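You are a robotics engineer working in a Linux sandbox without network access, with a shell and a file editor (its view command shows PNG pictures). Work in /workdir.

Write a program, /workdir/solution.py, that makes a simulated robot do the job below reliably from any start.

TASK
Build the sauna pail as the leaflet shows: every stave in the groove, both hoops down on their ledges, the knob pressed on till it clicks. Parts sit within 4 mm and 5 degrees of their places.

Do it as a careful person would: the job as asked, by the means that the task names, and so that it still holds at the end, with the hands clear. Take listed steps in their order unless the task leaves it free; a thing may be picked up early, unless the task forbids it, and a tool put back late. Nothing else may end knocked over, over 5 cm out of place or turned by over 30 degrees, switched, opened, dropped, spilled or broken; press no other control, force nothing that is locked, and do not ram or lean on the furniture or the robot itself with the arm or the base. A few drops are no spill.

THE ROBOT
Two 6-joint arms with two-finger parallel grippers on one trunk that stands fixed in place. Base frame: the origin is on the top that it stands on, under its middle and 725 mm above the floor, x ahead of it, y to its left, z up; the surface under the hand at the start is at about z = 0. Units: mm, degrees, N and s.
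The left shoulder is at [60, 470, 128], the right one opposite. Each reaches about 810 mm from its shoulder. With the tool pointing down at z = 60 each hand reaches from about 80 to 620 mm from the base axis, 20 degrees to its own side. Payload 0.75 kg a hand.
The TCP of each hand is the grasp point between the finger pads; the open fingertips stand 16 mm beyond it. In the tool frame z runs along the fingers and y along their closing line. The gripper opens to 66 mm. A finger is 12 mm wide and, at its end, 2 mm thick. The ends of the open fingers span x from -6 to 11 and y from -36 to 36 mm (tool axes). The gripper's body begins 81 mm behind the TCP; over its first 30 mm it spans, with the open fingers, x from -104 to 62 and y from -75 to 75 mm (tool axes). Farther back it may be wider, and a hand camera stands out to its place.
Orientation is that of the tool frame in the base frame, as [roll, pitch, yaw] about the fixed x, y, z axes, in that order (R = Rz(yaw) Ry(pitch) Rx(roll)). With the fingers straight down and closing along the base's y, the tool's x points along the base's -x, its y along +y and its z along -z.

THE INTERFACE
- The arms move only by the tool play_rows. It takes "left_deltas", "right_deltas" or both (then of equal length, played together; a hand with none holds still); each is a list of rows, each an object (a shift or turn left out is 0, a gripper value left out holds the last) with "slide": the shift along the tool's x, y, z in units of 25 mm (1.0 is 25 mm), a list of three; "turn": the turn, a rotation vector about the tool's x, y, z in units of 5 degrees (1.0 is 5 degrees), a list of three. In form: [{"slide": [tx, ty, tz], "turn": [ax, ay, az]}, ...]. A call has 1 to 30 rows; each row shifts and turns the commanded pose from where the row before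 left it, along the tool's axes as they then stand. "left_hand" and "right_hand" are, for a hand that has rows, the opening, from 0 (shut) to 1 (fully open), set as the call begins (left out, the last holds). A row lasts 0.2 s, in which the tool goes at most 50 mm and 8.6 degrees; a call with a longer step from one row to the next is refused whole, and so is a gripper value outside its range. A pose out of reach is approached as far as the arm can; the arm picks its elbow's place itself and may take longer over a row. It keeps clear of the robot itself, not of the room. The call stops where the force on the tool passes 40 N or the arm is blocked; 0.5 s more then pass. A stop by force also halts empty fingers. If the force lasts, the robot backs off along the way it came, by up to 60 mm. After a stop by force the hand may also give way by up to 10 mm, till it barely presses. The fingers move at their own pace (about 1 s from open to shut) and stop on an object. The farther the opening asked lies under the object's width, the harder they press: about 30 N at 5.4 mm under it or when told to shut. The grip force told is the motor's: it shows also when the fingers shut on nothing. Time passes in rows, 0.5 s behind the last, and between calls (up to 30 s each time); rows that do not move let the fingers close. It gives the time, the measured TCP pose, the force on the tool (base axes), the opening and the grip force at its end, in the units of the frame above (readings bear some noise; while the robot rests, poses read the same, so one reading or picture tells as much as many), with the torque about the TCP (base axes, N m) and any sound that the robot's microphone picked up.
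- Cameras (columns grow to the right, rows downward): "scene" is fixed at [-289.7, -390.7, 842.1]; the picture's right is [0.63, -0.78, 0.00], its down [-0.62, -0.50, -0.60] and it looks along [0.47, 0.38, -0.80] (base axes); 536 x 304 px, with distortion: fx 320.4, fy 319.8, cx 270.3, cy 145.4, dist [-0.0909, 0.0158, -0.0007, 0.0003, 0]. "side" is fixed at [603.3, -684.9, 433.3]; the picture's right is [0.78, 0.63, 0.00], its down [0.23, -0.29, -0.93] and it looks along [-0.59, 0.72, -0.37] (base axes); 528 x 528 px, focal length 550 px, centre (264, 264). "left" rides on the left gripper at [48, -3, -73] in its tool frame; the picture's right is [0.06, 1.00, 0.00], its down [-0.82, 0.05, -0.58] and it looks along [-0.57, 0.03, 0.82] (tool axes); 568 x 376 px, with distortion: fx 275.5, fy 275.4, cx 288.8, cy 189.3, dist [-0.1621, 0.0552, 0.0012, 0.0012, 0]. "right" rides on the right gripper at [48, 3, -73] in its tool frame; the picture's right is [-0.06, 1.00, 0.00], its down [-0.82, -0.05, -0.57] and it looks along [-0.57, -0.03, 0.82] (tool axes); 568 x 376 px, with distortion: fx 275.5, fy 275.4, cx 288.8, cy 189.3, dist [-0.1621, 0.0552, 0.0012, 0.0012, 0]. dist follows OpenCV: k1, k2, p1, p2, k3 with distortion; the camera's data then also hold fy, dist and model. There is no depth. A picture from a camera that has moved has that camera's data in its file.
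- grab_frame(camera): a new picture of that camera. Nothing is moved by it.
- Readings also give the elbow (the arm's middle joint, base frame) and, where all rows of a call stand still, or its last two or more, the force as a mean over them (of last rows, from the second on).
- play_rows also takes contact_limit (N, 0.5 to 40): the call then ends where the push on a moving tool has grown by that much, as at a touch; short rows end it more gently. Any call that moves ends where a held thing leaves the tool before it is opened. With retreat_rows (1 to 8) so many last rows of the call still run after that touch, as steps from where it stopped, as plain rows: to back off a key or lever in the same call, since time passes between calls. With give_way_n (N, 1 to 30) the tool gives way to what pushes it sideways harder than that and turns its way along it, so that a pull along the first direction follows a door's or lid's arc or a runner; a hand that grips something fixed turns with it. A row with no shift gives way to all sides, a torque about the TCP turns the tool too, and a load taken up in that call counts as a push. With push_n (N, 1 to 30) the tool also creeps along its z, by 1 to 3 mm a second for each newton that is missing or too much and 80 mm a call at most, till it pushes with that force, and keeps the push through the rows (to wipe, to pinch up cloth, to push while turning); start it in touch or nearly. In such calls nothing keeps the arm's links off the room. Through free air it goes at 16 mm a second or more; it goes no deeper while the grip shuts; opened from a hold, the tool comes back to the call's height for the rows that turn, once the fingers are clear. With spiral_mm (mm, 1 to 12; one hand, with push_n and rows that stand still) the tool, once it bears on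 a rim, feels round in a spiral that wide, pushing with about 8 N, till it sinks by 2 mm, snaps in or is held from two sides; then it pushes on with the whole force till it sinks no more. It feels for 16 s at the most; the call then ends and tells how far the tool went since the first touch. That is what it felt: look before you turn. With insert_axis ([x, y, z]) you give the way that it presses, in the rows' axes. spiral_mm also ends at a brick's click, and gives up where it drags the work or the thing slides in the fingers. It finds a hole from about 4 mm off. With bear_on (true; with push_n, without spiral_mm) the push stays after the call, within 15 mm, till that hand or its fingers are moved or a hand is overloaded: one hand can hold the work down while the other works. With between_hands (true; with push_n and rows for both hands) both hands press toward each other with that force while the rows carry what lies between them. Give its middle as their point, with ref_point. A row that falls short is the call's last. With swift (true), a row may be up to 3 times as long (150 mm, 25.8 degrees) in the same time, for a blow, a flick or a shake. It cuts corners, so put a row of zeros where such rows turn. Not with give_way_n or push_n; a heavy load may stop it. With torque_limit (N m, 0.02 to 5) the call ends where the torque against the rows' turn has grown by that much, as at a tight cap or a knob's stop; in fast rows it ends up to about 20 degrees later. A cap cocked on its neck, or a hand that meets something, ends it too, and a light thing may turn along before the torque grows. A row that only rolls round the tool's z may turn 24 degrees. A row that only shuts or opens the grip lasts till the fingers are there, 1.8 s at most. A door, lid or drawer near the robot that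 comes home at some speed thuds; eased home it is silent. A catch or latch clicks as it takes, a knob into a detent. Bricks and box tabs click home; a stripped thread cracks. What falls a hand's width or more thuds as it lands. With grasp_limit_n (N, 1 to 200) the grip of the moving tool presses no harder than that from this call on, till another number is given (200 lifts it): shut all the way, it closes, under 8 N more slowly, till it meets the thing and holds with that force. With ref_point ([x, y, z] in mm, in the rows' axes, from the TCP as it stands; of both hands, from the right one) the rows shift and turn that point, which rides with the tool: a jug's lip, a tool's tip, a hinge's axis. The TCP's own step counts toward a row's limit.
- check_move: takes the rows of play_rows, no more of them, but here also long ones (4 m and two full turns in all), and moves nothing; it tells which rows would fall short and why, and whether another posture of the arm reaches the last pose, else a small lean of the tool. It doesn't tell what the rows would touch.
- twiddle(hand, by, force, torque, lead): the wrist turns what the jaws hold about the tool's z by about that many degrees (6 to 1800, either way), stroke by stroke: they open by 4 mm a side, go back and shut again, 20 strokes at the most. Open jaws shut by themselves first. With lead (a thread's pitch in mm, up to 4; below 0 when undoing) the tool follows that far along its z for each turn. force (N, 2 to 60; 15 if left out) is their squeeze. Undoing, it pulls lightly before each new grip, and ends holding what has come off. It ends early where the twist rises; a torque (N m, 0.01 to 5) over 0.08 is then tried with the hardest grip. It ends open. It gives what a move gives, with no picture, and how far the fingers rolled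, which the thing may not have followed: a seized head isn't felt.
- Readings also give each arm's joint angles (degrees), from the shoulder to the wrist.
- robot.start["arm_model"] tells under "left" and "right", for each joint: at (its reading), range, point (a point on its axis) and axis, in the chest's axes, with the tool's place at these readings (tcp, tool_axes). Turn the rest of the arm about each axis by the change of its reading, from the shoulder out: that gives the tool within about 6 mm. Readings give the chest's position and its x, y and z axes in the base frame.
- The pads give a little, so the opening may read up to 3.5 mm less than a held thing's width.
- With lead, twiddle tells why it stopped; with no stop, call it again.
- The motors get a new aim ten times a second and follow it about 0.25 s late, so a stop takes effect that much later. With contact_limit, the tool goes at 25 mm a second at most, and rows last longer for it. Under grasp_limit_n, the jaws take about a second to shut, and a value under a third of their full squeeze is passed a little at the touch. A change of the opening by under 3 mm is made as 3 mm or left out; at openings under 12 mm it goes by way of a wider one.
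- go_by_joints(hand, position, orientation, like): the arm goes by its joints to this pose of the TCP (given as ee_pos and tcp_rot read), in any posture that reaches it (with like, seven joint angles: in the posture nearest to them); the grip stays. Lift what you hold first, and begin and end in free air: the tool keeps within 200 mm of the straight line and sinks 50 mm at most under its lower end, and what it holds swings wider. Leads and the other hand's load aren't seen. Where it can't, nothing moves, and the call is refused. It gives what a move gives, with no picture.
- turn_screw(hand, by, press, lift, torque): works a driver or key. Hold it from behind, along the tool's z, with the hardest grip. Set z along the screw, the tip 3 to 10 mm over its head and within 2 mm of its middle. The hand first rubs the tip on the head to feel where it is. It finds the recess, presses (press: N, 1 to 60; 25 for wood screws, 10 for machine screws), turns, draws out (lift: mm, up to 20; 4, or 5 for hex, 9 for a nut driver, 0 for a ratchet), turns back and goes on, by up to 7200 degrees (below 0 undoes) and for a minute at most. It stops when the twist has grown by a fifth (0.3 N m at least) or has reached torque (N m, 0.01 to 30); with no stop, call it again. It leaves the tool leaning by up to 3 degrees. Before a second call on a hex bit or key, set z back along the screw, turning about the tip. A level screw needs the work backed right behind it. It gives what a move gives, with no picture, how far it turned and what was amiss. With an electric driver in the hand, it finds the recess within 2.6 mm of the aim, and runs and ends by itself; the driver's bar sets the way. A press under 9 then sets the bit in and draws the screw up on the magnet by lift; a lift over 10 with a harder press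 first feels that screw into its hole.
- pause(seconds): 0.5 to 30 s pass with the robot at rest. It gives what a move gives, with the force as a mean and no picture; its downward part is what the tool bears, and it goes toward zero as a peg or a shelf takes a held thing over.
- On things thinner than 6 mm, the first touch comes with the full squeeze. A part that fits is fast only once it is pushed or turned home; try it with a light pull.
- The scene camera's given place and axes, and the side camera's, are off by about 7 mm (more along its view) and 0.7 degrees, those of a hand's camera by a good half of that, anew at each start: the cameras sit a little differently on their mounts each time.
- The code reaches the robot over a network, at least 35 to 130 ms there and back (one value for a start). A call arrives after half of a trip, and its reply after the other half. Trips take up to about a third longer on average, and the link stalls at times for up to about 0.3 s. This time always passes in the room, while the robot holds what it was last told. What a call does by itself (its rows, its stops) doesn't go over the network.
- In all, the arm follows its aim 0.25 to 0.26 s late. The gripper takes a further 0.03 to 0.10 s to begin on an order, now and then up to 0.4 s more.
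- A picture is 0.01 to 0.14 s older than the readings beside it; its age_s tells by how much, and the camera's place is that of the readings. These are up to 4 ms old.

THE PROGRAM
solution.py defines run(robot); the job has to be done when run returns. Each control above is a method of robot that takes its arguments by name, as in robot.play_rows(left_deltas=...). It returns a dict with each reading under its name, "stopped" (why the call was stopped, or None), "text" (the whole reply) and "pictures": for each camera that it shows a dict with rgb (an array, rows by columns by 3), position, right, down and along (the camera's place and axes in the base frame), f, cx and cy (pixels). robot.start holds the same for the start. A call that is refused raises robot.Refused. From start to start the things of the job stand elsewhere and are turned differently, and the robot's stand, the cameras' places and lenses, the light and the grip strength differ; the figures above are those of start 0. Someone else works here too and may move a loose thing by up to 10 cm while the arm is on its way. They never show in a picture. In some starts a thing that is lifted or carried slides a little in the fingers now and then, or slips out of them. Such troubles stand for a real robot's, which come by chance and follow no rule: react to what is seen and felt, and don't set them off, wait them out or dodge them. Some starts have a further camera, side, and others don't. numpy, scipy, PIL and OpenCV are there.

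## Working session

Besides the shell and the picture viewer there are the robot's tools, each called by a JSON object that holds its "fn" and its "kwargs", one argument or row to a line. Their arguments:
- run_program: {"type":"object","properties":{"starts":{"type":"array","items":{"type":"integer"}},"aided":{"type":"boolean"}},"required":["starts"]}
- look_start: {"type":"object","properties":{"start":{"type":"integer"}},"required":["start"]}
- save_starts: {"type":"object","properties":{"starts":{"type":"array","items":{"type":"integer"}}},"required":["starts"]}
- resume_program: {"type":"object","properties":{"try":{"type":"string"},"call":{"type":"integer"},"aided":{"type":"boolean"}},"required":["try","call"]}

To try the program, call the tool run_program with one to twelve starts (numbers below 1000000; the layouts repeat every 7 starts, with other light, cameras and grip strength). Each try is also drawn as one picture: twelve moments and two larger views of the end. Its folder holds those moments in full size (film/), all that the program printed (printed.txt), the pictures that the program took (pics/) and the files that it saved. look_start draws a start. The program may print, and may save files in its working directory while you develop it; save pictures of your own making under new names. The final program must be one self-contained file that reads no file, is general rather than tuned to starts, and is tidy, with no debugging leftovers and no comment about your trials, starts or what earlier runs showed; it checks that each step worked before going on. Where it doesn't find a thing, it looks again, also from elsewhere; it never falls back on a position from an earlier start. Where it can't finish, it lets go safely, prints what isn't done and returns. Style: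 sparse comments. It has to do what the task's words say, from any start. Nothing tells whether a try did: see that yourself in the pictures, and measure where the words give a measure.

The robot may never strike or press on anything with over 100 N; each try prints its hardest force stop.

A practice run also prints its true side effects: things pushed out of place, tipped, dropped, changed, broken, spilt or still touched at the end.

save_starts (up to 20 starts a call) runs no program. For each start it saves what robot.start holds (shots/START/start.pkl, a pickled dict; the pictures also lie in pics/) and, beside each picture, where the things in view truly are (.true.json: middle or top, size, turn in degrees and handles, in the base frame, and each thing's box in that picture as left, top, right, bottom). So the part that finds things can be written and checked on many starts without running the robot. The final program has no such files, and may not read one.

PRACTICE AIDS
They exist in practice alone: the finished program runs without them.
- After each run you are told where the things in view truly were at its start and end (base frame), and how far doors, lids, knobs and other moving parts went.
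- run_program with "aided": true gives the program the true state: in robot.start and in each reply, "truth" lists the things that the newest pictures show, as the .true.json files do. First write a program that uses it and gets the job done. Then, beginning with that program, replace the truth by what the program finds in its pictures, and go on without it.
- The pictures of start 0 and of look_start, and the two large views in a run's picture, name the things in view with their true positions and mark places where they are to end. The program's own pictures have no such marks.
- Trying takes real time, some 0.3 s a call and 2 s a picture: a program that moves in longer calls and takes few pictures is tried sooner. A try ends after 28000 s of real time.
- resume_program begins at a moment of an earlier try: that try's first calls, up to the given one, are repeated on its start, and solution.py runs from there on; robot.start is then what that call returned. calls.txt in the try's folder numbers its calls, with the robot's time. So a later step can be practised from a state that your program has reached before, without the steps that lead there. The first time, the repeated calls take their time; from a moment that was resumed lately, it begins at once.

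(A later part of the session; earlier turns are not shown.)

View /workdir/pics/m.png

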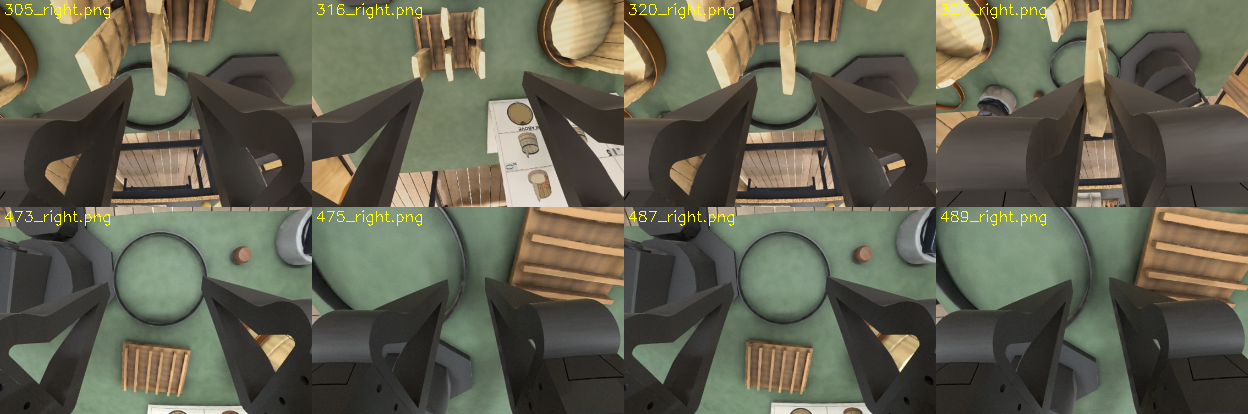

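```bash
cd /workdir; cmp solution.py runs/049_start200/solution.py && cmp solution.py runs/050_start323/solution.py && echo same; grep -n '^import\|^from' solution.py; grep -n 'open(\|truth\|pickle\|DBG' solution.py; rm -rf __pycache__; cat runs/049_*/printed.txt runs/050_*/printed.txt | sort | uniq -c
```

```text
same
2:import copy
3:import itertools
5:import cv2
6:import numpy as np
7:from scipy.spatial import ConvexHull
8:from scipy.spatial.transform import Rotation
     24 The pail is built.
      2 Trying again, as the black hoop slipped out of the right hand.
      2 Trying again, as the right hand met something on its way down.
      1 Trying again, as the stave slipped out of the right hand.
```

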